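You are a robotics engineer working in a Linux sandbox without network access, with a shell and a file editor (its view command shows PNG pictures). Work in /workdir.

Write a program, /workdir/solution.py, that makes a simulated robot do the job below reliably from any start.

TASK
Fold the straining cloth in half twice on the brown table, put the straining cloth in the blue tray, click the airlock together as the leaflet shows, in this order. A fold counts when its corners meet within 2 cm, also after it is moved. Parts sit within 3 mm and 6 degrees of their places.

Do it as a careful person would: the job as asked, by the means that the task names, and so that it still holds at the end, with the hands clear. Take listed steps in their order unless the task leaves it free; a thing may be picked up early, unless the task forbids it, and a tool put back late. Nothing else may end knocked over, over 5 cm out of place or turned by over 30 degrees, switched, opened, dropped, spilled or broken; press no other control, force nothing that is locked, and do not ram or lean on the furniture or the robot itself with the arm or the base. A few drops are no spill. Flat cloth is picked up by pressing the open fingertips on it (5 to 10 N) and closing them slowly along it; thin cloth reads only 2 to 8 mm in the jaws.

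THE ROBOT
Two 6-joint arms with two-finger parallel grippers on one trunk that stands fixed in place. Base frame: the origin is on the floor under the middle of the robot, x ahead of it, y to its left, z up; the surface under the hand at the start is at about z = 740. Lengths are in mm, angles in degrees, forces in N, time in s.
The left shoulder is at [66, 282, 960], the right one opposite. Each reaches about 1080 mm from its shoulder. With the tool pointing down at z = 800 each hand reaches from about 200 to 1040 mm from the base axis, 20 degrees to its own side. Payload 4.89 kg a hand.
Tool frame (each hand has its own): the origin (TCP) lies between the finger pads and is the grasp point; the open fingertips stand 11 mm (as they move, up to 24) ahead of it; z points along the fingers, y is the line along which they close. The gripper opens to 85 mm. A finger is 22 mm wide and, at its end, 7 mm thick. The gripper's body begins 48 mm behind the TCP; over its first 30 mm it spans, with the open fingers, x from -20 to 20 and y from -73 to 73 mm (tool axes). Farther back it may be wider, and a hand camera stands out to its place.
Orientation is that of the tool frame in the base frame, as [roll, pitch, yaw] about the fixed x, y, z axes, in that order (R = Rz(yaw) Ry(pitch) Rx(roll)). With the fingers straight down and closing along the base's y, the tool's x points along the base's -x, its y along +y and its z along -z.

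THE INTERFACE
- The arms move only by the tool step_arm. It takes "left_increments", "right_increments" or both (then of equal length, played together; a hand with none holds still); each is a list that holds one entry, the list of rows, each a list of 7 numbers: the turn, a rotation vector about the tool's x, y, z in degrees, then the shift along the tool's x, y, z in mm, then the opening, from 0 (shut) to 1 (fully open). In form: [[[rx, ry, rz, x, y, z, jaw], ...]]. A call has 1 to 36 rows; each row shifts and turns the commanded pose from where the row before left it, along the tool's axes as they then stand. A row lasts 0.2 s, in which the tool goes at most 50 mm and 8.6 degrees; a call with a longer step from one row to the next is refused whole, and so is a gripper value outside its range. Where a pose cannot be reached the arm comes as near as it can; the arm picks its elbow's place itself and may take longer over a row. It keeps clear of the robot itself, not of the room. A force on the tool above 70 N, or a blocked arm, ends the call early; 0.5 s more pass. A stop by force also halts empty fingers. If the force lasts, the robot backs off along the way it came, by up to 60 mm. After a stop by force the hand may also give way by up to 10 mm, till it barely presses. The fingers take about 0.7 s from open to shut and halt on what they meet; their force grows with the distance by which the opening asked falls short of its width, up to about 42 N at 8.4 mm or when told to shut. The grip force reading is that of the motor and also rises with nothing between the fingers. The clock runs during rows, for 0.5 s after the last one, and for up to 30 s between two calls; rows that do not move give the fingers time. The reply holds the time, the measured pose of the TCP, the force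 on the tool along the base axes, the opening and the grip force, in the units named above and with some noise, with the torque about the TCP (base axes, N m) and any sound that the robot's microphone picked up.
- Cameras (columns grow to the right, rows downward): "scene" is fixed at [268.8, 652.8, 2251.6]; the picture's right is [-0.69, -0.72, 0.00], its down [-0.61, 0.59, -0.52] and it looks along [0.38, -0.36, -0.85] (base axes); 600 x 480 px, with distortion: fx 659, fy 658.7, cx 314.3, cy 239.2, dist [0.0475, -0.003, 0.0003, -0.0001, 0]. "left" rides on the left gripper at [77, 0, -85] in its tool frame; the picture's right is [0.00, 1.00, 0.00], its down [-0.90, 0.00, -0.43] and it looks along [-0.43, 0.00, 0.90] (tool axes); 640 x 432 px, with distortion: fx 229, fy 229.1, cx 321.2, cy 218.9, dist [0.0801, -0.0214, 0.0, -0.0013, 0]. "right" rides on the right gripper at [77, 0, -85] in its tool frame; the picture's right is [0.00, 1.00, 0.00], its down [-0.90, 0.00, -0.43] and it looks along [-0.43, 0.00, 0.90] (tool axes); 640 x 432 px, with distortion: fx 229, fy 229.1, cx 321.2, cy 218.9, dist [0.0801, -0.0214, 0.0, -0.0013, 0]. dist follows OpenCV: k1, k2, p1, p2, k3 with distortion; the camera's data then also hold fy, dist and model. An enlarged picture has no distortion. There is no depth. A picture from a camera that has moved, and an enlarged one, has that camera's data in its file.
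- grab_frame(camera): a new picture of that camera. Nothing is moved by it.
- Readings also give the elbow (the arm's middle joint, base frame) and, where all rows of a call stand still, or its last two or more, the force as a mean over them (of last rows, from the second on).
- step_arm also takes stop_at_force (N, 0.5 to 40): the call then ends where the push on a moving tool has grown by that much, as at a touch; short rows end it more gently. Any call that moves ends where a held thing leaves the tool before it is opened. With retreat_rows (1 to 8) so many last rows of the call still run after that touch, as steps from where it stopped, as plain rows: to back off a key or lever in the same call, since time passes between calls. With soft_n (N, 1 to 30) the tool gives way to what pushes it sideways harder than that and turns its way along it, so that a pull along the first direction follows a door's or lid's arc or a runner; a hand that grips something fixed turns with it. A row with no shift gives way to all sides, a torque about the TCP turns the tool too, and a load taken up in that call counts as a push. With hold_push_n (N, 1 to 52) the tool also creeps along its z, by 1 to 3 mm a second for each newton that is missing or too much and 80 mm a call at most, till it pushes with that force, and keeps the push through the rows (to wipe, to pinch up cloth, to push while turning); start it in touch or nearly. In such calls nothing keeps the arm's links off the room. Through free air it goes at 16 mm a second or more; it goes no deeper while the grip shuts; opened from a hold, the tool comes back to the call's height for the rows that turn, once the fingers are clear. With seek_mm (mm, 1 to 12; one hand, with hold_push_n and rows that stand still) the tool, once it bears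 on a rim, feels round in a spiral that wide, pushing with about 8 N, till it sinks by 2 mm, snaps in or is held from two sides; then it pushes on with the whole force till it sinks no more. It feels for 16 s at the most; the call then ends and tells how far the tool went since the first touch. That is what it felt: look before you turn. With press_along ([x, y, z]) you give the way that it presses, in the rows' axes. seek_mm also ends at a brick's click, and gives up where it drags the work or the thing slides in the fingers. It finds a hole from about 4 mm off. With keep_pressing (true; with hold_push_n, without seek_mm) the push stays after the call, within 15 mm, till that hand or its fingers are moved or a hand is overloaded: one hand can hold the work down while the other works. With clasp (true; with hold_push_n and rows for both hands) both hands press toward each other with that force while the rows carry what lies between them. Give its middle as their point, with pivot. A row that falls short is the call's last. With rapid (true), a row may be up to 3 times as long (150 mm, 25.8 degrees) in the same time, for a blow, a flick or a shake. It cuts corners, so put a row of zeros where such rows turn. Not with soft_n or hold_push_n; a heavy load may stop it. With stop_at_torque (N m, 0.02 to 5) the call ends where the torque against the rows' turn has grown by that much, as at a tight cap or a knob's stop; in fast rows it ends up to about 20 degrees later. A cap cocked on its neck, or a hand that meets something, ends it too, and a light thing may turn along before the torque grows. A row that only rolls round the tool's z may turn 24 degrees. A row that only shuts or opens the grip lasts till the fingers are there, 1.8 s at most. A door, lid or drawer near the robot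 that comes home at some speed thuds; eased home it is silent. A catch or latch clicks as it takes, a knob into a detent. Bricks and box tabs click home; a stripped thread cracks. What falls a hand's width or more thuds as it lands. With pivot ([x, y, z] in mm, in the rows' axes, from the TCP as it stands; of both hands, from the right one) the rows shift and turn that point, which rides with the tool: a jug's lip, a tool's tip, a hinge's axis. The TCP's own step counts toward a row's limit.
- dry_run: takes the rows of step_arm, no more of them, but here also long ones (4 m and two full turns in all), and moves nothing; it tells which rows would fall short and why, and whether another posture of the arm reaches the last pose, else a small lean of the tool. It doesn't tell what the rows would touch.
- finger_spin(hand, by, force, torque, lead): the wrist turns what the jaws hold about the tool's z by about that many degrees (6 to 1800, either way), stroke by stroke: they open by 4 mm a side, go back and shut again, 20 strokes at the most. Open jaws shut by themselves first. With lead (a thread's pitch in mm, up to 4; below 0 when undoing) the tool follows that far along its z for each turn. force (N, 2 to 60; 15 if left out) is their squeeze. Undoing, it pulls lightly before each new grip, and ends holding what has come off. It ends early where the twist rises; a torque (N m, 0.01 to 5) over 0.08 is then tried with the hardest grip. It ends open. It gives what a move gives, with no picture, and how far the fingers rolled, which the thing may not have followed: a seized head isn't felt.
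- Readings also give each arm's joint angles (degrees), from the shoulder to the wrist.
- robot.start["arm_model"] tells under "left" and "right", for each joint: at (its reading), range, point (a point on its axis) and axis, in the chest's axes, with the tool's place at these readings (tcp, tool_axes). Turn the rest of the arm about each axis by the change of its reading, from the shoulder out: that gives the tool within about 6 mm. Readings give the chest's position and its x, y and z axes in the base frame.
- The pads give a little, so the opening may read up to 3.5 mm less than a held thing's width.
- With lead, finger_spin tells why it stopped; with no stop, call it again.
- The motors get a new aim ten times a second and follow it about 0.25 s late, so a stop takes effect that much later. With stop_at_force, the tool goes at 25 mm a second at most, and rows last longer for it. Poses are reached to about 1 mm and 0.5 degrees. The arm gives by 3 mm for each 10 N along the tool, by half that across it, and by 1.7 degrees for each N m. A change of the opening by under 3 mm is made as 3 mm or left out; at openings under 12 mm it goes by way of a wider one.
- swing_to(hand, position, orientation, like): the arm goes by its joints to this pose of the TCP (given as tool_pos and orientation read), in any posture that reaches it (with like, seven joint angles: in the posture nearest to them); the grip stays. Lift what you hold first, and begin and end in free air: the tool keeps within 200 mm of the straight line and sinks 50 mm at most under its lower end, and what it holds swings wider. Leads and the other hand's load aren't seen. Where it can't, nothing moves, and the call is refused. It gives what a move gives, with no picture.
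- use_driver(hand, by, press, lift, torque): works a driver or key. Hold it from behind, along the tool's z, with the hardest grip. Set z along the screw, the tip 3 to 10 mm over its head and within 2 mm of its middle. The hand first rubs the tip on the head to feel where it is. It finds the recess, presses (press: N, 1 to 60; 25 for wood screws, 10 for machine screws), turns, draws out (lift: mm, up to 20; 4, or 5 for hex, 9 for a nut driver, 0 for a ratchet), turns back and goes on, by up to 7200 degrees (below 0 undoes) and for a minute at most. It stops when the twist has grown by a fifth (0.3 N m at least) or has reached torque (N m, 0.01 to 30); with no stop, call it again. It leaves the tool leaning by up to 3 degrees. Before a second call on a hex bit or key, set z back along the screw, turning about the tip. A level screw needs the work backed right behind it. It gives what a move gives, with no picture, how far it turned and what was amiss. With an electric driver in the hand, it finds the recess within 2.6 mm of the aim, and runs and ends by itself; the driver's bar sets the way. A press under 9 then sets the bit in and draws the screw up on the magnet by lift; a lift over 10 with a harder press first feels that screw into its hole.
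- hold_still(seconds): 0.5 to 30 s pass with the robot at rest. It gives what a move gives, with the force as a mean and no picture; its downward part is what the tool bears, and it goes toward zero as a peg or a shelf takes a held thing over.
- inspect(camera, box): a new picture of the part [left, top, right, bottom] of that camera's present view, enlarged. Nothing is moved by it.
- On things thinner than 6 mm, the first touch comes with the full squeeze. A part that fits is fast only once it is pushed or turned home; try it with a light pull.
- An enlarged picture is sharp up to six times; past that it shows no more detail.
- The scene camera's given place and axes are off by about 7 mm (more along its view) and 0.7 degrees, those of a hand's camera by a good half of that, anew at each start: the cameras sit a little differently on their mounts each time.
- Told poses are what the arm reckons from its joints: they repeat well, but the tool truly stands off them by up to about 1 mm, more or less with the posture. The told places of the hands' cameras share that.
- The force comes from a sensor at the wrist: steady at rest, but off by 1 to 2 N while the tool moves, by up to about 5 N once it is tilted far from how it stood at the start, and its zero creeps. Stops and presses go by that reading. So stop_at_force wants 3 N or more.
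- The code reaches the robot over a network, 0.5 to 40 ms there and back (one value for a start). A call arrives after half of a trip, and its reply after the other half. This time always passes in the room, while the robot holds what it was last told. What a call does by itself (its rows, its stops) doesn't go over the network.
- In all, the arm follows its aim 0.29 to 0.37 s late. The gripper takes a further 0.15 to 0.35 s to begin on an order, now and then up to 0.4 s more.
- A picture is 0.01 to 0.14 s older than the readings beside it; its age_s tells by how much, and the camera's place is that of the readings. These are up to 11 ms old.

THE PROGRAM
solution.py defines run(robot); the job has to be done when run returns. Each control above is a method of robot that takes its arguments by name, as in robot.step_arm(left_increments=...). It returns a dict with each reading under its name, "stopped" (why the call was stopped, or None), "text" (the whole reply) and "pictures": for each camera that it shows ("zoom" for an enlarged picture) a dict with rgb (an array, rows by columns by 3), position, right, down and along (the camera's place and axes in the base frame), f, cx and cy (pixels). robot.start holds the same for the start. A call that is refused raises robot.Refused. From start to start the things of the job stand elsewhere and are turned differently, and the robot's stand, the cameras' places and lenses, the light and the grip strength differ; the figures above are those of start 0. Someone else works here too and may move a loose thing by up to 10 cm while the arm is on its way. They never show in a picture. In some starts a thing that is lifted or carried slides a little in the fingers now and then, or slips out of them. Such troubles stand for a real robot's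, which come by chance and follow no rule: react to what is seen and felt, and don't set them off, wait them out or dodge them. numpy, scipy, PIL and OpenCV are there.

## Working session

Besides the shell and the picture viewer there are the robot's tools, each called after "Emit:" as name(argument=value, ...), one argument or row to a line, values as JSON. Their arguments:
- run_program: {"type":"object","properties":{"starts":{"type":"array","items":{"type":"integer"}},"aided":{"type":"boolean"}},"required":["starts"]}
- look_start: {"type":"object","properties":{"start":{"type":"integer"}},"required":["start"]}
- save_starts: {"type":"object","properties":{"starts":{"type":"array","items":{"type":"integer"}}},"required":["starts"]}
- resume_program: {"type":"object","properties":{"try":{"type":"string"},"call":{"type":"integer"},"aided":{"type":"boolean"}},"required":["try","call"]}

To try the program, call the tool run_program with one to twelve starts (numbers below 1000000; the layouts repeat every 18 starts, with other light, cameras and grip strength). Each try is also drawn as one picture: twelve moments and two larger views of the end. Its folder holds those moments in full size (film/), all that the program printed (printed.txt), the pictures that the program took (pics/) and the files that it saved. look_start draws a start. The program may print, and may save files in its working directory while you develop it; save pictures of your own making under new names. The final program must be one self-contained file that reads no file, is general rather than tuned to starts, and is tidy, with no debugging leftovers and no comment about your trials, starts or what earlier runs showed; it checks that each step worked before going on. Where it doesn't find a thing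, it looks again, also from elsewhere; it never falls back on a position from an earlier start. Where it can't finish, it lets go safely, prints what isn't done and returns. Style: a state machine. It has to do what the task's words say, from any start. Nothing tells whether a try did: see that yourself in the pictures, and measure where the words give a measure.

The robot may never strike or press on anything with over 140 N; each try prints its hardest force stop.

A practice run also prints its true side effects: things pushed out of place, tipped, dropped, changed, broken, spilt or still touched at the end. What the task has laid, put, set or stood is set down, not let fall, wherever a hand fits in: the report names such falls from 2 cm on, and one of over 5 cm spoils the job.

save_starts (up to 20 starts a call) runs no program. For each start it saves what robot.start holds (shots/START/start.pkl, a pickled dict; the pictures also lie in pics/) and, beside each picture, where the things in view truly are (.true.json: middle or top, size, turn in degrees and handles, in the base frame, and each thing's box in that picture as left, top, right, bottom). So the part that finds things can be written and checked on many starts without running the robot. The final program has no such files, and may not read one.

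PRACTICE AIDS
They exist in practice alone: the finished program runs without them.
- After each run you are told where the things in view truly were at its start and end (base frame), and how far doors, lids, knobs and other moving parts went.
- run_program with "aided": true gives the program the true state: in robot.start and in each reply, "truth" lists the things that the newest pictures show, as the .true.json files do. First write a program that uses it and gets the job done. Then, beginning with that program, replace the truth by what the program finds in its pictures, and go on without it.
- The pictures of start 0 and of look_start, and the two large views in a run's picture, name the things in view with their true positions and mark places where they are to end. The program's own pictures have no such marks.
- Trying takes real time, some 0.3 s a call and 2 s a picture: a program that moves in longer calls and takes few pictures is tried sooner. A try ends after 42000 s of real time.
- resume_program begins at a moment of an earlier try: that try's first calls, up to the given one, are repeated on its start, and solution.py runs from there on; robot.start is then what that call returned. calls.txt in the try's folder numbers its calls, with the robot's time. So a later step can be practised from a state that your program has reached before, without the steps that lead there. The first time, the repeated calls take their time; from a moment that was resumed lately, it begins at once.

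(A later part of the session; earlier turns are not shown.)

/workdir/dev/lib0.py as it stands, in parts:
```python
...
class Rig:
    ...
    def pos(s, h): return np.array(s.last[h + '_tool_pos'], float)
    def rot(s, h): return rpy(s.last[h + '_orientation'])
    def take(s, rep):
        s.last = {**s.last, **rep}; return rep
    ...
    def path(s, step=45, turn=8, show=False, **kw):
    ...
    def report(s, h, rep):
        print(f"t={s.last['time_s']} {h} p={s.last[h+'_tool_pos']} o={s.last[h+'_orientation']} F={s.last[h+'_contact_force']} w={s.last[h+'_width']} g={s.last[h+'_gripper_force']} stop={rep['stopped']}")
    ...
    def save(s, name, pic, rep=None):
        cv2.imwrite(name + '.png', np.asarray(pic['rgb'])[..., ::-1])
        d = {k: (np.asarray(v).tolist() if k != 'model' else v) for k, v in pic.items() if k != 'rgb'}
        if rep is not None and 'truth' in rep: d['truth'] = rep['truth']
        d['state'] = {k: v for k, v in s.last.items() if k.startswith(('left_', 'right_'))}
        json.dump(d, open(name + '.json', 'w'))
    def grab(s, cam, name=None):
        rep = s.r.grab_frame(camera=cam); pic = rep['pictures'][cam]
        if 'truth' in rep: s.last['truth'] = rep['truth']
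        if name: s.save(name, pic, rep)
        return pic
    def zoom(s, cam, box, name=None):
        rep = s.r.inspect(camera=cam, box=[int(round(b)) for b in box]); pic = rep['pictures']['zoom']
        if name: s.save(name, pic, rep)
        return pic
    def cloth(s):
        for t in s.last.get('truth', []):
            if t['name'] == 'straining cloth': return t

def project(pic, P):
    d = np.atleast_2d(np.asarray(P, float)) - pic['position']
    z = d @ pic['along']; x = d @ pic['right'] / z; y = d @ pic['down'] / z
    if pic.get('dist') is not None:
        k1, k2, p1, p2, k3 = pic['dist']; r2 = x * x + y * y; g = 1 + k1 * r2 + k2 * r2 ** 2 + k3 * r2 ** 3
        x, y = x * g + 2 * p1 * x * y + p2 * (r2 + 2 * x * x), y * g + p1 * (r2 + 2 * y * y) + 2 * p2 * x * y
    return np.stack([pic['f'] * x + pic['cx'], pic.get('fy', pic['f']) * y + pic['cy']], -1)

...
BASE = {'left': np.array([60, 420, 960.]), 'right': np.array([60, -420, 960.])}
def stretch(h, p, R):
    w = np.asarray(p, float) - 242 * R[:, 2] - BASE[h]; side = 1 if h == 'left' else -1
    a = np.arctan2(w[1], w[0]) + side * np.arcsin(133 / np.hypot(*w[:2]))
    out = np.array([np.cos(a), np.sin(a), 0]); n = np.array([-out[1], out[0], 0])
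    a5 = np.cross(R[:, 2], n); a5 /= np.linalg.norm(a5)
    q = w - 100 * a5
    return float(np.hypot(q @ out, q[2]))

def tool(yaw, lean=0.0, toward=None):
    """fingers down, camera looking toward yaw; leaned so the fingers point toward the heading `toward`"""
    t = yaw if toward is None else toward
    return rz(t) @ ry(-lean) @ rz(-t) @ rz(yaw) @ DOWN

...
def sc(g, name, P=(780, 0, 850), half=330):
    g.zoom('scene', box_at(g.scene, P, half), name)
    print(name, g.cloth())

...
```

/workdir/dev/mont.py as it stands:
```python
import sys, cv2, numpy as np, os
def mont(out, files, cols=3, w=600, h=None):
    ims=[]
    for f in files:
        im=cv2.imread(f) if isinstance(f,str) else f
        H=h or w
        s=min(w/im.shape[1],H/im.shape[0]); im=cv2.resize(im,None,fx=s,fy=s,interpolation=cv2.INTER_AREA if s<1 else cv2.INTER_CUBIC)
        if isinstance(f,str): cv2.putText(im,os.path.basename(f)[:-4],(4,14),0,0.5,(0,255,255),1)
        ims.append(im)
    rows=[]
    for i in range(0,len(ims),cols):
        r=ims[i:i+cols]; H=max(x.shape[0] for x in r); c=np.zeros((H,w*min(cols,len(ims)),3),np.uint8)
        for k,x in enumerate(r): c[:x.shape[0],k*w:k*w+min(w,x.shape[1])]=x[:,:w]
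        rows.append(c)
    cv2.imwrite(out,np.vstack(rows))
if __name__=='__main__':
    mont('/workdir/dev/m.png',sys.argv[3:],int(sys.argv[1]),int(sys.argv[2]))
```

```bash
cd /workdir; R=$(ls -d runs/* | tail -1); cat $R/printed.txt; python3 dev/mont.py 4 480 $R/b*.png
```

```text
t=3.2 left p=[759.9, 199.6, 900.0] o=[179.9, -0.2, 90.0] F=[0.2, -0.1, 0.6] w=85.0 g=0.1 stop=None
t=3.2 right p=[722.2, -120.7, 899.8] o=[179.9, -0.2, -90.2] F=[-0.3, 0.2, -0.6] w=85.0 g=0.1 stop=None
t=4.5 right p=[727.4, -70.6, 812.7] o=[-179.7, 0.1, -104.6] F=[0.0, 0.0, -0.8] w=40.2 g=0.1 stop=None
t=5.8 right p=[726.6, -72.6, 769.5] o=[179.6, 0.2, -105.1] F=[0.1, 0.9, -0.2] w=40.6 g=0.0 stop=None
t=7.3 right p=[727.5, -72.1, 764.2] o=[-179.9, -0.2, -105.1] F=[0.2, -0.5, 1.0] w=40.6 g=0.0 stop=stopped in row 5 (right hand): the force on the tool changed by as much as was asked; the commanded pose now lies on the row's line, as far along as the tool got
t=11.9 right p=[727.8, -72.2, 765.5] o=[-179.6, 0.2, -105.2] F=[1.8, -0.7, 6.8] w=2.0 g=40.9 stop=None
t=13.1 right p=[727.3, -72.3, 781.6] o=[180.0, -0.2, -105.1] F=[0.1, 1.4, -0.5] w=2.0 g=40.9 stop=None
93.46311235427856
t=15.1 left p=[783.3, 50.0, 810.8] o=[173.6, 7.4, 49.6] F=[0.7, 0.2, 0.8] w=40.6 g=0.0 stop=None
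t=16.4 left p=[782.6, 43.7, 770.4] o=[173.6, 7.9, 49.6] F=[-0.2, 0.4, 1.0] w=40.6 g=0.2 stop=None
t=17.8 left p=[782.9, 42.5, 765.8] o=[173.7, 7.8, 49.6] F=[0.1, 0.1, 1.8] w=40.6 g=0.0 stop=stopped in row 4 (left hand): the force on the tool changed by as much as was asked; the commanded pose now lies on the row's line, as far along as the tool got
t=22.7 left p=[782.9, 42.1, 765.8] o=[173.2, 7.5, 49.8] F=[-0.5, 0.6, 7.5] w=8.6 g=40.9 stop=None
b2s {'name': 'straining cloth', 'centre': [795.0, -7.0, 755.0], 'corners': [[805.0, 95.0, 757.0], [691.0, -17.0, 756.0], [724.0, -147.0, 749.0], [887.0, 63.0, 755.0]], 'top_z': 796.0, 'own_corners': [[814.0, 65.0, 741.0], [887.0, 63.0, 755.0], [712.0, -87.0, 741.0], [752.0, 55.0, 744.0]], 'lies_open': 0.26}
219.96118998527527
t=26.5 left p=[722.2, 100.5, 1097.6] o=[-179.7, 0.1, 89.5] F=[0.1, 0.2, 0.1] w=2.7 g=40.5 stop=None
t=26.5 right p=[719.9, -99.3, 1100.0] o=[179.9, 0.2, -90.3] F=[0.4, 0.6, -1.1] w=2.0 g=40.6 stop=None
b3s {'name': 'straining cloth', 'centre': [719.0, 24.0, 1008.0], 'corners': [[735.0, 174.0, 1025.0], [676.0, -169.0, 983.0], [708.0, -149.0, 1036.0], [774.0, 155.0, 1061.0]], 'top_z': 1105.0, 'own_corners': [[723.0, 159.0, 1041.0], [726.0, 110.0, 835.0], [676.0, -169.0, 983.0], [662.0, -4.0, 962.0]], 'lies_open': 0.15}
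t=27.8 left p=[722.0, 105.1, 1097.2] o=[-179.6, 0.1, 89.4] F=[0.0, -0.5, 0.4] w=2.7 g=40.6 stop=None
t=27.8 right p=[720.3, -104.5, 1100.1] o=[179.9, 0.2, -90.3] F=[-0.3, 1.3, -0.5] w=2.0 g=40.6 stop=None
t=28.9 left p=[721.7, 110.6, 1097.2] o=[-179.7, 0.1, 89.5] F=[0.2, -0.4, 0.5] w=2.7 g=40.5 stop=None
t=28.9 right p=[720.5, -109.2, 1100.1] o=[179.9, 0.2, -90.3] F=[0.2, 0.6, -0.7] w=2.0 g=40.5 stop=None
t=30.0 left p=[722.4, 115.7, 1097.0] o=[-179.6, 0.1, 89.5] F=[0.1, -0.7, 0.5] w=2.7 g=40.3 stop=None
t=30.0 right p=[720.5, -115.0, 1099.9] o=[179.9, 0.2, -90.3] F=[-0.2, 1.6, 0.2] w=2.0 g=40.9 stop=None
t=31.1 left p=[721.9, 120.6, 1097.9] o=[-179.7, 0.1, 89.5] F=[-0.2, -1.1, -0.1] w=2.7 g=40.6 stop=None
t=31.1 right p=[720.5, -119.3, 1099.7] o=[179.9, 0.3, -90.3] F=[-0.3, 1.2, -0.6] w=2.0 g=41.2 stop=None
t=32.2 left p=[722.2, 125.5, 1097.7] o=[-179.7, 0.2, 89.4] F=[0.3, -2.3, 0.5] w=2.7 g=41.3 stop=None
t=32.2 right p=[720.3, -124.2, 1099.7] o=[179.9, 0.3, -90.3] F=[-1.0, 3.0, -1.2] w=2.0 g=40.5 stop=None
t=33.3 left p=[722.4, 129.2, 1097.6] o=[-179.7, 0.3, 89.4] F=[0.2, -4.1, 0.5] w=2.7 g=40.8 stop=None
t=33.3 right p=[720.4, -128.3, 1099.2] o=[179.8, 0.4, -90.2] F=[0.0, 5.3, -0.6] w=2.0 g=40.7 stop=None
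b4s {'name': 'straining cloth', 'centre': [721.0, 25.0, 1025.0], 'corners': [[749.0, 206.0, 1062.0], [697.0, -185.0, 972.0], [704.0, -182.0, 986.0], [762.0, 197.0, 1056.0]], 'top_z': 1105.0, 'own_corners': [[717.0, 181.0, 1037.0], [733.0, 86.0, 846.0], [697.0, -185.0, 972.0], [691.0, 2.0, 1027.0]], 'lies_open': 0.14}
380.1155321598053
```

View /workdir/dev/m.png

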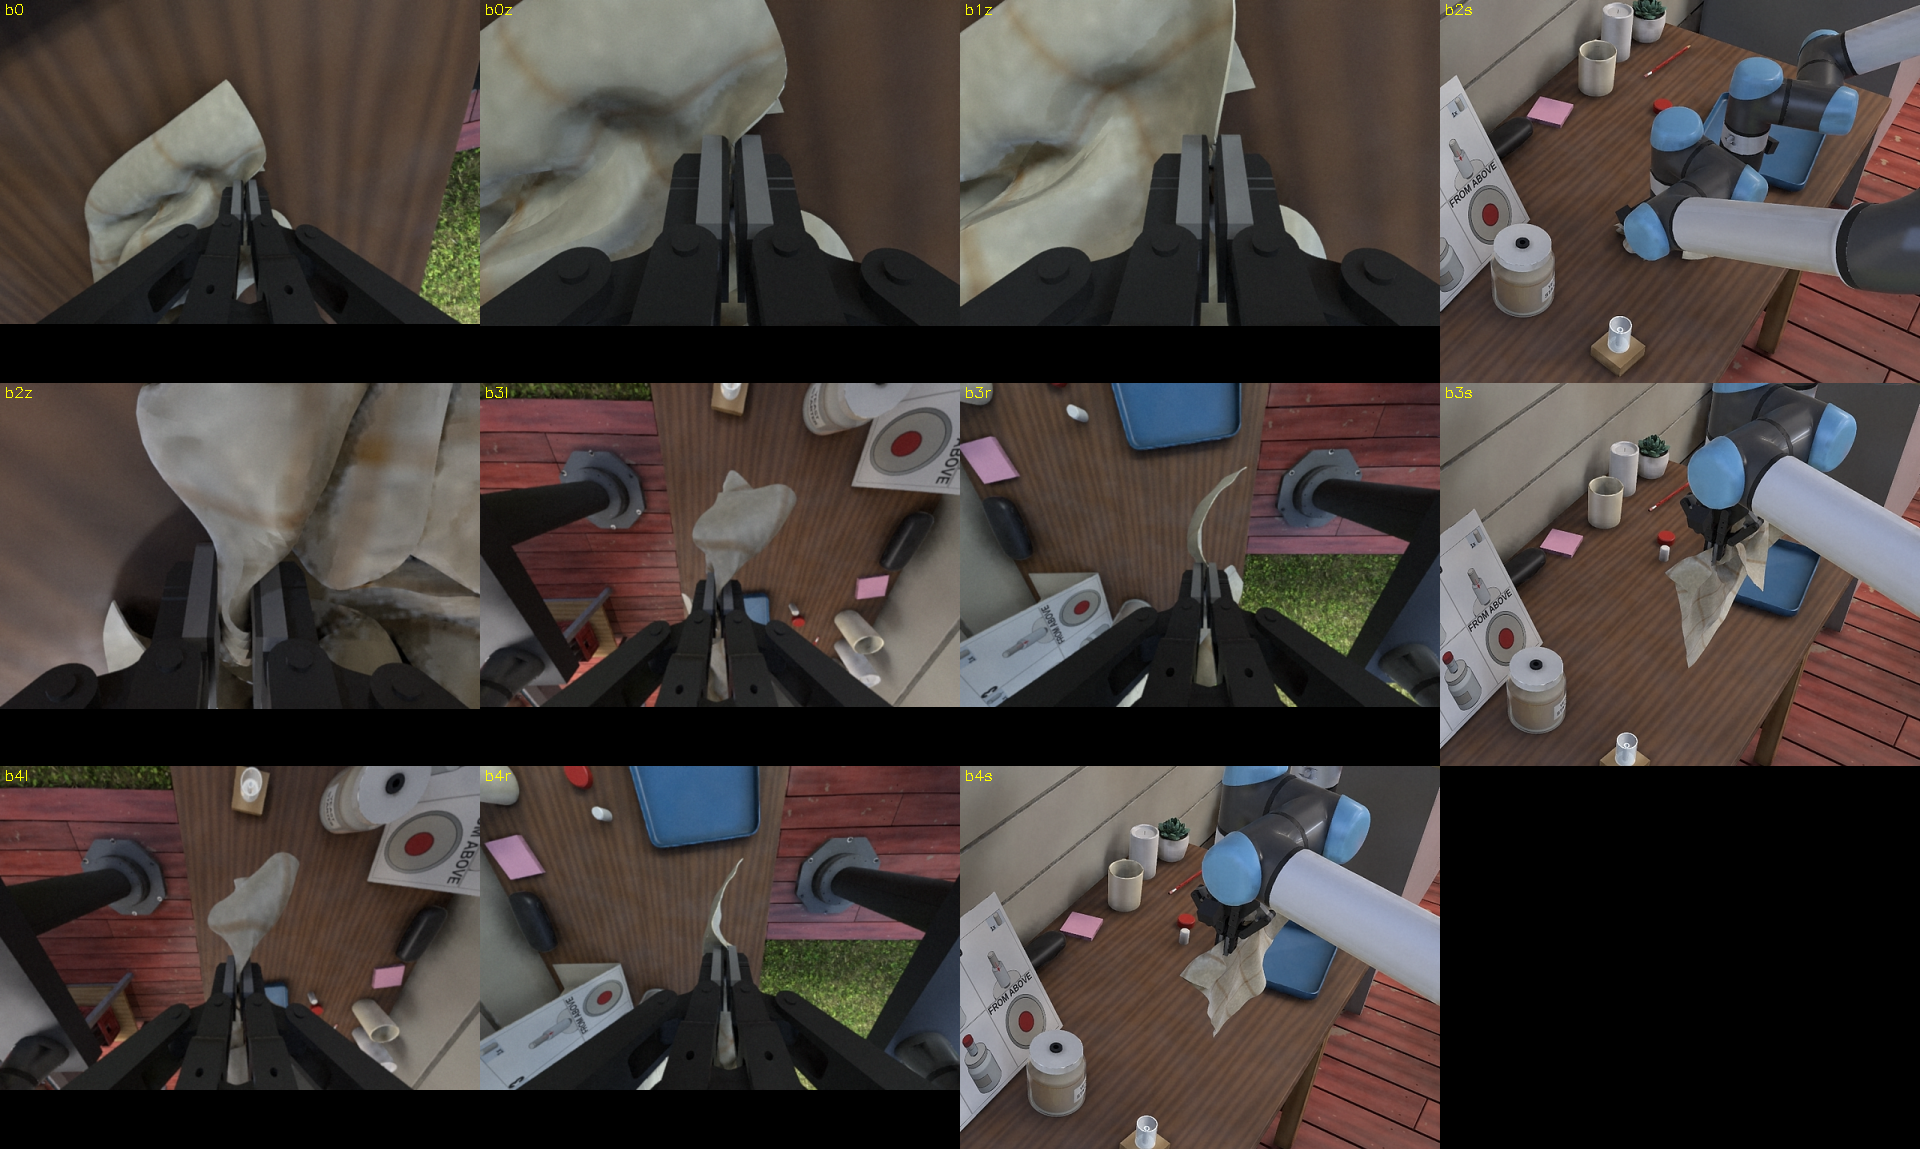

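```bash
cd /workdir; which gcc cc g++ clang tcc; python3 -c "import numba" ; cat >> dev/lib0.py <<'EOF'

def ortho(pic, x0, x1, y0, y1, z=740, res=1.0):
    """picture of the plane z; rows run toward -x, columns toward -y (as the robot would see it)"""
    X, Y = np.meshgrid(np.arange(x1, x0, -res), np.arange(y1, y0, -res), indexing='ij')
    uv = project(pic, np.stack([X.ravel(), Y.ravel(), np.full(X.size, z)], -1)).astype(np.float32).reshape(*X.shape, 2)
    return cv2.remap(np.asarray(pic['rgb']), uv[..., 0], uv[..., 1], cv2.INTER_LINEAR)
EOF
cat > dev/util.py <<'EOF'
import sys; sys.path.insert(0,'/workdir/dev')
from lib0 import *
from mont import mont
def load(name):
    name=name[:-4] if name.endswith('.png') else name
    d=json.load(open(name+'.json'))
    for k in ('position','right','down','along','dist'):
        if k in d and d[k] is not None: d[k]=np.array(d[k],float)
    d['rgb']=cv2.imread(name+'.png')[...,::-1].copy()
    return d
def grid_view(pic,x0=590,x1=1000,y0=-250,y1=200,z=742,res=0.5,marks=None,label=None):
    im=ortho(pic,x0,x1,y0,y1,z,res)[...,::-1].copy()
    px=lambda p:(int((y1-p[1])/res),int((x1-p[0])/res))
    for x in range(int(np.ceil(x0/50))*50,x1,50):
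        cv2.putText(im,str(x),(0,px((x,0))[1]+4),0,0.4,(0,255,255),1)
        for y in range(int(np.ceil(y0/50))*50,y1,50): cv2.circle(im,px((x,y)),1,(0,255,255),-1)
    for y in range(int(np.ceil(y0/50))*50,y1,50): cv2.putText(im,str(y),(px((0,y))[0]-12,im.shape[0]-3),0,0.4,(0,255,255),1)
    if marks is None:
        marks=[c for t in pic.get('truth',[]) if t['name']=='straining cloth' for c in t['own_corners']]
    for k,c in enumerate(marks):
        c=np.array(c,float); q=pic['position']+(c-pic['position'])*(z-pic['position'][2])/(c[2]-pic['position'][2])
        cv2.circle(im,px(q),4,(0,0,255),1); cv2.putText(im,'ABCD'[k%4],(px(q)[0]+5,px(q)[1]-5),0,0.5,(0,0,255),1)
    if label: cv2.putText(im,label,(40,14),0,0.5,(255,255,0),1)
    return im
EOF
python3 -c "
import sys; sys.path.insert(0,'dev')
from util import *
p=load('runs/002_start0/a_clothz'); cv2.imwrite('dev/m.png',grid_view(p,660,940,-190,130,748,0.3))"
```

```text
which: no gcc in (/usr/local/sbin:/usr/local/bin:/usr/sbin:/usr/bin:/sbin:/bin)
which: no cc in (/usr/local/sbin:/usr/local/bin:/usr/sbin:/usr/bin:/sbin:/bin)
which: no g++ in (/usr/local/sbin:/usr/local/bin:/usr/sbin:/usr/bin:/sbin:/bin)
which: no clang in (/usr/local/sbin:/usr/local/bin:/usr/sbin:/usr/bin:/sbin:/bin)
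which: no tcc in (/usr/local/sbin:/usr/local/bin:/usr/sbin:/usr/bin:/sbin:/bin)
Traceback (most recent call last):
  File "<string>", line 1, in <module>
    import numba
ModuleNotFoundError: No module named 'numba'
```

View /workdir/dev/m.png

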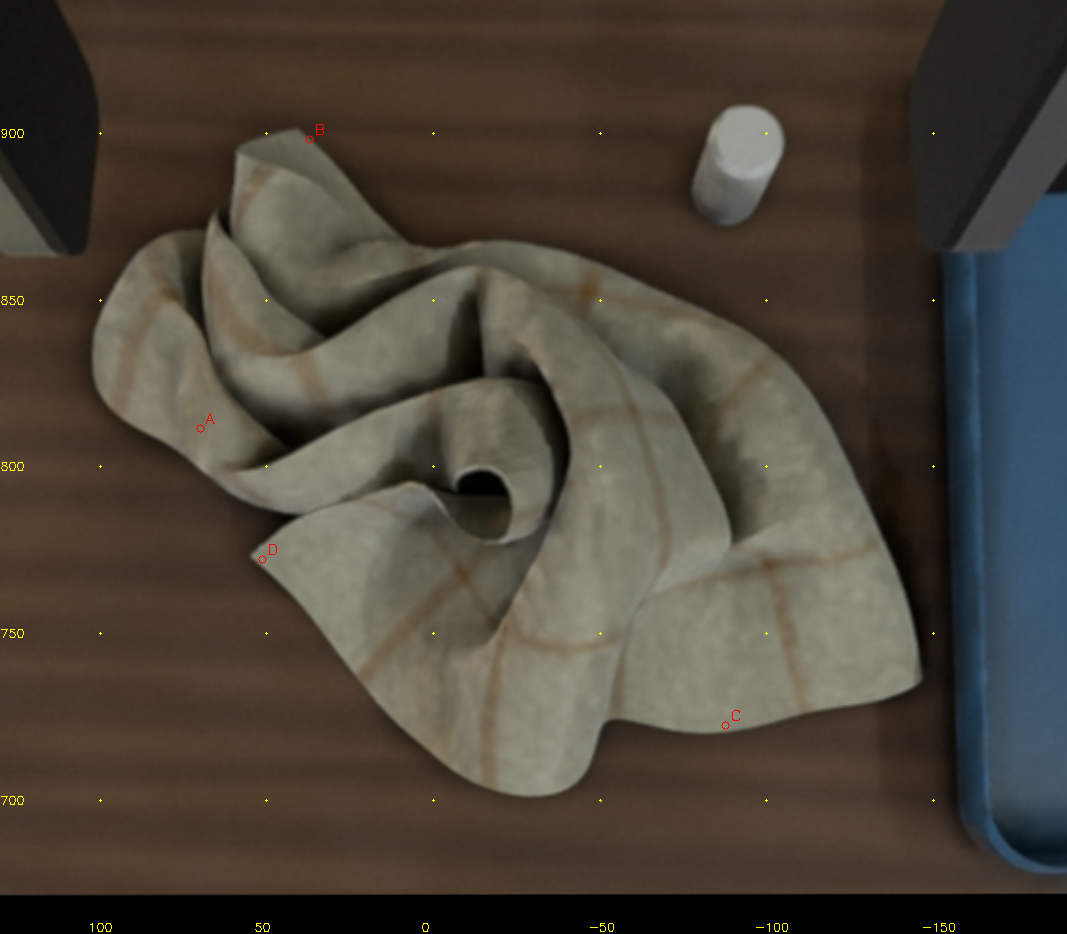

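```bash
cd /workdir; cat > dev/lib1.py <<'EOF'
import os
HANDS = ('left', 'right')
def u(a): return np.array([np.cos(np.radians(a)), np.sin(np.radians(a))])
def head(v): return float(np.degrees(np.arctan2(v[1], v[0])))
def tcp(tip, R): return np.asarray(tip, float) - 24 * R[:, 2]
def tip(g, h): return g.pos(h) + 24 * g.rot(h)[:, 2]
def lean_for(h, xy, yaw, z=740):
    t = head(np.asarray(xy) - BASE[h][:2])
    for l in range(0, 40, 2):
        R = tool(yaw, l, yaw + (0 if np.cos(np.radians(yaw - t)) > 0 else 180)) if False else tool(yaw, l, t)
        if stretch(h, tcp([*xy, z], R), R) < 808 and stretch(h, tcp([*xy, z + 50], R), R) < 812: return R
    return R
def pinch2(g, spec, push=7, clear=70, step=5):
    """spec: hand -> (xy, R, w)"""
    g.path(**{h: [(tcp([*xy, 740 + clear], R), R, w / 85)] for h, (xy, R, w) in spec.items()})
    g.path(step=25, **{h: [(tcp([*xy, 744], R), R, None)] for h, (xy, R, w) in spec.items()})
    n = int(max((w - 12) // step for _, _, w in spec.values()))
    rows = {h + '_increments': [[[0, 0, 0, 0, 0, 0, x / 85] for x in [w] * 2 + list(np.linspace(w, 12, n + 1)[1:]) + [0, 0]]] for h, (_, _, w) in spec.items()}
    rep = g.take(g.r.step_arm(**rows, hold_push_n=push))
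    for h in spec: g.jaw[h] = 0.0; g.report(h, rep)
def tips(g, step=40, **kw):
    ways = {h: [(tcp(p, R), R, j) for p, R, j in kw.pop(h)] for h in HANDS if h in kw}
    return g.path(step=step, **ways, **kw)
def top(g, name, c=(775, -15)):
    g.path(left=[([620, 330, 1050], tool(-30), 1)], right=[([c[0] + 10, c[1], 1030], tool(0, 10), 1)])
    if not hasattr(g, 'cam'):
        p = g.grab('right'); R, t = g.rot('right'), g.pos('right')
        g.cam = {k: R.T @ (p[k] - (t if k == 'position' else 0)) for k in ('position', 'right', 'down', 'along')}; g.cam0 = p
    R, t = g.rot('right'), g.pos('right')
    p = {**g.cam0, **{k: R @ v + (t if k == 'position' else 0) for k, v in g.cam.items()}}
    uv = project(p, [[c[0] + a, c[1] + b, 740] for a in (-190, 190) for b in (-220, 220)])
    rep = g.r.inspect(camera='right', box=[int(v) for v in [*np.maximum(uv.min(0), 0), *uv.max(0)]])
    if 'truth' in rep: g.last['truth'] = rep['truth']
    g.save(name, rep['pictures']['zoom'], rep); print(name, g.cloth(), time.time() - g.t0)
def hang_and_lay(g, tag, yc=-15, x0=945, L=290):
    tl, tr = tip(g, 'left'), tip(g, 'right'); d = np.linalg.norm(tl - tr) / 2; m = (tl + tr) / 2
    RL, RR = tool(-90, 30, 0), tool(90, 30, 0)
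    tips(g, left=[(tl + [0, 0, 40], g.rot('left'), None), ([x0 - 50, yc + d, 740 + L + 30], RL, None)], right=[(tr + [0, 0, 40], g.rot('right'), None), ([x0 - 50, yc - d, 740 + L + 30], RR, None)])
    tips(g, step=4, stop_at_force=3, left=[([x0 - 50, yc + d + 60, 740 + L + 30], RL, None)], right=[([x0 - 50, yc - d - 60, 740 + L + 30], RR, None)])
    d = np.linalg.norm(tip(g, 'left') - tip(g, 'right')) / 2 - 4; print('span', 2 * d)
    sc(g, tag + 'hang', (850, 0, 900), 260)
    tips(g, step=35, **{h: [([x0, yc + s * d, 740 + L + 15], R, None), ([x0 - L - 15, yc + s * d, 755], R, None)] for h, s, R in (('left', 1, RL), ('right', -1, RR))})
    sc(g, tag + 'laid', (780, 0, 760), 220)
    release(g)
def release(g, hands=HANDS, w=30):
    g.take(g.r.step_arm(**{h + '_increments': [[[0, 0, 0, 0, 0, 0, w / 85]]] for h in hands}))
    for h in hands: g.jaw[h] = w / 85
    g.path(**{h: [(g.pos(h) - 30 * g.rot(h)[:, 2], None, None), (g.pos(h) - 30 * g.rot(h)[:, 2] + [0, 0, 80], None, None)] for h in hands}, step=30)
def far_pair(g):
    c = np.array(g.cloth()['own_corners'])[:, :2]
    k = max(range(4), key=lambda i: c[i][0] + c[(i + 1) % 4][0])
    idx = [k, (k + 1) % 4, (k + 2) % 4, (k + 3) % 4]
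    if c[idx[0]][1] < c[idx[1]][1]: idx = [idx[1], idx[0], idx[3], idx[2]]
    return c[idx]   # far left, far right, near right, near left
def edge_spec(c, w, inset, side=14):
    e = (c[1] - c[0]) / np.linalg.norm(c[1] - c[0]); n = np.array([e[1], -e[0]]); n = n if n[0] < 0 else -n
    a, b = c[0] + side * e + inset * n, c[1] - side * e + inset * n
    return {'left': (a, lean_for('left', a, head(e)), w), 'right': (b, lean_for('right', b, head(-e)), w)}
EOF
cat > dev/e3.py <<'EOF'
def run(robot):
    g = Rig(robot); g.scene = robot.start['pictures']['scene']; g.t0 = time.time()
    v = int(os.getcwd().split('start')[-1].split('_')[0]) // 18
    D, E = np.array([773., 53]), np.array([735., -146])
    g.path(left=[([740, 150, 900], tool(-110), 30 / 85)], right=[([722, -150, 900], tool(90), 30 / 85)])
    if v % 2 == 0:
        spec = {'left': (D + 15 * u(-135) + 8 * u(-45), tool(-135), 30), 'right': (E + 15 * u(100) + 9 * u(10), tool(100), 30)}
    else:
        spec = {'left': (D + 19 * u(-100), tool(-100), 30), 'right': (E + 20 * u(58), tool(58), 30)}
    pinch2(g, spec)
    for h in HANDS: g.zoom(h, [220, 150, 420, 320], 'c0' + h)
    hang_and_lay(g, 'c1')
    top(g, 'c2top')
    w, inset = [(30, 9), (30, 22), (44, 16), (20, 17)][v % 4]
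    c = far_pair(g)
    g.path(left=[([800, 200, 950], tool(-90), w / 85)], right=[([800, -150, 950], tool(90), w / 85)])
    pinch2(g, edge_spec(c, w, inset))
    for h in HANDS: g.zoom(h, [220, 150, 420, 320], 'c3' + h)
    hang_and_lay(g, 'c4')
    top(g, 'c5top')
EOF
cat dev/lib0.py dev/lib1.py dev/e3.py > solution.py
```

```text
(no output)
```

Emit:
run_program(
  starts=[2,20],
  aided=true,
)

```text
start 2: the program ran to its end; ended at 65 s after 31 calls; force stops 0; side effects: none; picture: runs/004_start2/film.png
truly, at the start (base frame, mm): straining cloth middle [805.0, -14.0, 760.0], its own corners [[813.0, 72.0, 741.0], [895.0, 36.0, 754.0], [722.0, -89.0, 741.0], [772.0, 51.0, 749.0]], 26% lying open; brown table top [918.0, -25.0, 740.0], turned -90.0 degrees; tray top [769.0, -320.0, 744.0], turned -83.0 degrees; starter jar middle [935.0, 277.0, 804.0], turned -71.0 degrees; airlock bell middle [957.0, -250.0, 756.0], turned 38.0 degrees; airlock chamber middle [742.0, 295.0, 781.0], turned -11.0 degrees; airlock cap middle [984.0, -310.0, 748.0], turned -1.0 degrees; drying block middle [742.0, 295.0, 752.0], turned -101.0 degrees; blue tray middle [769.0, -320.0, 751.0], turned -83.0 degrees
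truly, at the end (base frame, mm): straining cloth middle [804.0, -98.0, 753.0], its own corners [[920.0, -130.0, 741.0], [647.0, -136.0, 749.0], [915.0, -130.0, 741.0], [806.0, -35.0, 741.0]], 29% lying open; brown table top [918.0, -25.0, 740.0], turned -90.0 degrees; tray top [769.0, -320.0, 744.0], turned -83.0 degrees; starter jar middle [935.0, 277.0, 804.0], turned -71.0 degrees; airlock bell middle [957.0, -250.0, 756.0], turned 38.0 degrees; airlock chamber middle [742.0, 295.0, 781.0], turned -11.0 degrees; airlock cap middle [984.0, -310.0, 748.0], turned -1.0 degrees; drying block middle [742.0, 295.0, 752.0], turned -101.0 degrees; blue tray middle [769.0, -320.0, 751.0], turned -83.0 degrees
] o=[-179.9, 0.0, -44.7] F=[0.1, 0.3, -0.9] w=30.4 g=0.1 stop=None
t=47.2 left p=[853.4, -74.6, 766.7] o=[178.6, 6.1, 135.2] F=[-0.8, 0.0, 6.9] w=1.2 g=1.5 stop=None
t=47.2 right p=[925.9, -145.3, 765.2] o=[-179.9, 0.0, -44.7] F=[-1.0, 0.6, 6.7] w=2.0 g=17.5 stop=None
t=50.2 left p=[879.1, 23.6, 1047.8] o=[152.4, 3.1, 94.1] F=[1.9, -0.1, -0.1] w=0.0 g=33.4 stop=stopped in row 9 (left hand): the held thing left the tool; the commanded pose is now the measured one
t=50.2 right p=[889.6, -77.8, 1043.8] o=[-154.3, -0.1, -84.5] F=[0.0, -0.9, -0.7] w=2.0 g=17.7 stop=stopped in row 9 (left hand): the held thing left the tool; the commanded pose is now the measured one
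t=54.9 left p=[882.3, 93.8, 1080.6] o=[150.3, -0.1, 90.6] F=[1.3, -0.2, 0.1] w=0.0 g=32.8 stop=None
t=54.9 right p=[883.3, -124.7, 1080.1] o=[-150.2, -0.2, -90.0] F=[-0.3, -0.8, -1.3] w=2.0 g=17.2 stop=None
span 210.73658559292684
c4hang {'name': 'straining cloth', 'centre': [886.0, -106.0, 858.0], 'corners': [[846.0, -33.0, 741.0], [757.0, -107.0, 741.0], [954.0, -133.0, 763.0], [987.0, -81.0, 773.0]], 'top_z': 1072.0, 'own_corners': [[899.0, -119.0, 781.0], [895.0, -139.0, 1060.0], [954.0, -133.0, 763.0], [846.0, -33.0, 741.0]], 'lies_open': 0.15}
t=58.7 left p=[628.7, 92.0, 774.8] o=[149.6, 0.0, 89.7] F=[1.7, -0.5, 0.2] w=0.0 g=32.6 stop=None
t=58.7 right p=[628.6, -119.5, 774.6] o=[-149.7, 0.1, -90.0] F=[0.3, -1.1, -0.6] w=2.0 g=17.4 stop=None
c4laid {'name': 'straining cloth', 'centre': [803.0, -98.0, 754.0], 'corners': [[634.0, -99.0, 765.0], [633.0, -130.0, 766.0], [909.0, -143.0, 748.0], [933.0, -35.0, 750.0]], 'top_z': 783.0, 'own_corners': [[920.0, -130.0, 741.0], [640.0, -133.0, 755.0], [915.0, -130.0, 741.0], [806.0, -35.0, 741.0]], 'lies_open': 0.29}
t=62.0 left p=[613.7, 92.4, 881.0] o=[149.6, 0.0, 89.7] F=[1.1, -0.1, 0.2] w=30.0 g=0.0 stop=None
t=62.0 right p=[613.6, -118.9, 880.6] o=[-149.7, 0.1, -90.0] F=[-0.2, -0.6, -1.0] w=30.0 g=0.1 stop=None
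t=65.1 left p=[620.6, 329.4, 1050.2] o=[-180.0, -0.1, 150.2] F=[0.3, -0.2, 0.1] w=85.0 g=0.1 stop=None
t=65.1 right p=[785.5, -16.0, 1029.6] o=[-179.8, 10.1, 179.9] F=[-0.1, -0.3, -0.5] w=85.0 g=0.1 stop=None
c5top {'name': 'straining cloth', 'centre': [804.0, -98.0, 753.0], 'corners': [[640.0, -103.0, 760.0], [634.0, -129.0, 742.0], [910.0, -144.0, 745.0], [933.0, -34.0, 749.0]], 'top_z': 782.0, 'own_corners': [[920.0, -130.0, 741.0], [647.0, -136.0, 749.0], [915.0, -130.0, 741.0], [806.0, -35.0, 741.0]], 'lies_open': 0.29} 720.46653175354

start 20: the program ran to its end; ended at 63 s after 31 calls; force stops 0; side effects: none; picture: runs/004_start20/film.png
truly, at the start (base frame, mm): straining cloth middle [805.0, -14.0, 760.0], its own corners [[813.0, 72.0, 741.0], [895.0, 36.0, 754.0], [722.0, -89.0, 741.0], [772.0, 51.0, 749.0]], 26% lying open; brown table top [918.0, -25.0, 740.0], turned -90.0 degrees; tray top [769.0, -320.0, 744.0], turned -83.0 degrees; starter jar middle [935.0, 277.0, 804.0], turned -71.0 degrees; airlock bell middle [957.0, -250.0, 756.0], turned 38.0 degrees; airlock chamber middle [742.0, 295.0, 781.0], turned -11.0 degrees; airlock cap middle [984.0, -310.0, 748.0], turned -1.0 degrees; drying block middle [742.0, 295.0, 752.0], turned -101.0 degrees; blue tray middle [769.0, -320.0, 751.0], turned -83.0 degrees
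truly, at the end (base frame, mm): straining cloth middle [732.0, -12.0, 743.0], its own corners [[657.0, 169.0, 741.0], [693.0, -110.0, 747.0], [858.0, -192.0, 741.0], [890.0, 116.0, 754.0]], 76% lying open; brown table top [918.0, -25.0, 740.0], turned -90.0 degrees; tray top [769.0, -320.0, 744.0], turned -83.0 degrees; starter jar middle [935.0, 277.0, 804.0], turned -71.0 degrees; airlock bell middle [957.0, -250.0, 756.0], turned 38.0 degrees; airlock chamber middle [742.0, 295.0, 781.0], turned -11.0 degrees; airlock cap middle [984.0, -310.0, 748.0], turned -1.0 degrees; drying block middle [742.0, 295.0, 752.0], turned -101.0 degrees; blue tray middle [769.0, -320.0, 751.0], turned -83.0 degrees
0.2, 95.0] F=[-2.2, 0.9, 7.4] w=1.7 g=43.4 stop=None
t=49.2 right p=[856.3, -115.0, 766.3] o=[-180.0, 0.1, -85.2] F=[-1.5, -0.7, 5.9] w=2.0 g=4.4 stop=None
t=51.6 left p=[883.2, 87.7, 1077.2] o=[150.2, -0.1, 89.7] F=[-0.1, -0.4, -1.2] w=1.7 g=43.6 stop=None
t=51.6 right p=[882.2, -116.0, 1077.8] o=[-149.9, -0.2, -89.8] F=[0.1, 0.8, -0.5] w=2.0 g=4.2 stop=None
t=53.6 left p=[883.9, 105.5, 1078.4] o=[150.2, -0.1, 89.7] F=[-0.5, -1.9, 0.3] w=1.7 g=43.2 stop=stopped in row 7 (left hand): the force on the tool changed by as much as was asked; the commanded pose now lies on the row's line, as far along as the tool got
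t=53.6 right p=[882.7, -134.5, 1078.0] o=[-149.8, -0.2, -89.8] F=[-0.1, 1.1, -0.4] w=2.0 g=4.6 stop=stopped in row 7 (left hand): the force on the tool changed by as much as was asked; the commanded pose now lies on the row's line, as far along as the tool got
span 232.00668679043125
c4hang {'name': 'straining cloth', 'centre': [894.0, -14.0, 960.0], 'corners': [[911.0, 151.0, 1055.0], [872.0, 146.0, 1070.0], [896.0, -196.0, 848.0], [898.0, -197.0, 831.0]], 'top_z': 1078.0, 'own_corners': [[899.0, 154.0, 1045.0], [913.0, -115.0, 1011.0], [898.0, -197.0, 831.0], [888.0, 114.0, 799.0]], 'lies_open': 0.12}
t=57.3 left p=[627.1, 98.3, 775.1] o=[149.8, 0.2, 90.2] F=[0.4, -0.4, 0.7] w=1.7 g=43.5 stop=None
t=57.3 right p=[626.1, -130.0, 776.2] o=[-150.1, 0.1, -90.3] F=[0.1, 0.7, -0.5] w=2.0 g=3.8 stop=None
c4laid {'name': 'straining cloth', 'centre': [732.0, -13.0, 745.0], 'corners': [[650.0, 154.0, 778.0], [636.0, -160.0, 763.0], [858.0, -192.0, 741.0], [886.0, 126.0, 741.0]], 'top_z': 791.0, 'own_corners': [[650.0, 154.0, 778.0], [691.0, -109.0, 752.0], [858.0, -192.0, 741.0], [890.0, 116.0, 754.0]], 'lies_open': 0.74}
t=60.4 left p=[612.9, 98.3, 881.3] o=[149.8, 0.2, 90.2] F=[0.0, -1.2, -0.7] w=29.7 g=0.0 stop=None
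t=60.4 right p=[611.6, -130.4, 882.2] o=[-150.2, 0.1, -90.3] F=[-0.3, 0.8, -0.4] w=30.0 g=0.1 stop=None
t=63.4 left p=[619.5, 330.6, 1050.2] o=[-179.9, -0.2, 150.0] F=[0.3, 0.0, 0.2] w=84.8 g=0.0 stop=None
t=63.4 right p=[784.3, -14.4, 1030.5] o=[-179.8, 10.0, -179.7] F=[-0.5, 0.0, 0.0] w=85.1 g=0.0 stop=None
c5top {'name': 'straining cloth', 'centre': [732.0, -12.0, 743.0], 'corners': [[625.0, 162.0, 750.0], [627.0, -164.0, 749.0], [858.0, -192.0, 741.0], [886.0, 126.0, 741.0]], 'top_z': 769.0, 'own_corners': [[657.0, 169.0, 741.0], [693.0, -110.0, 747.0], [858.0, -192.0, 741.0], [890.0, 116.0, 754.0]], 'lies_open': 0.76} 678.6127607822418
```

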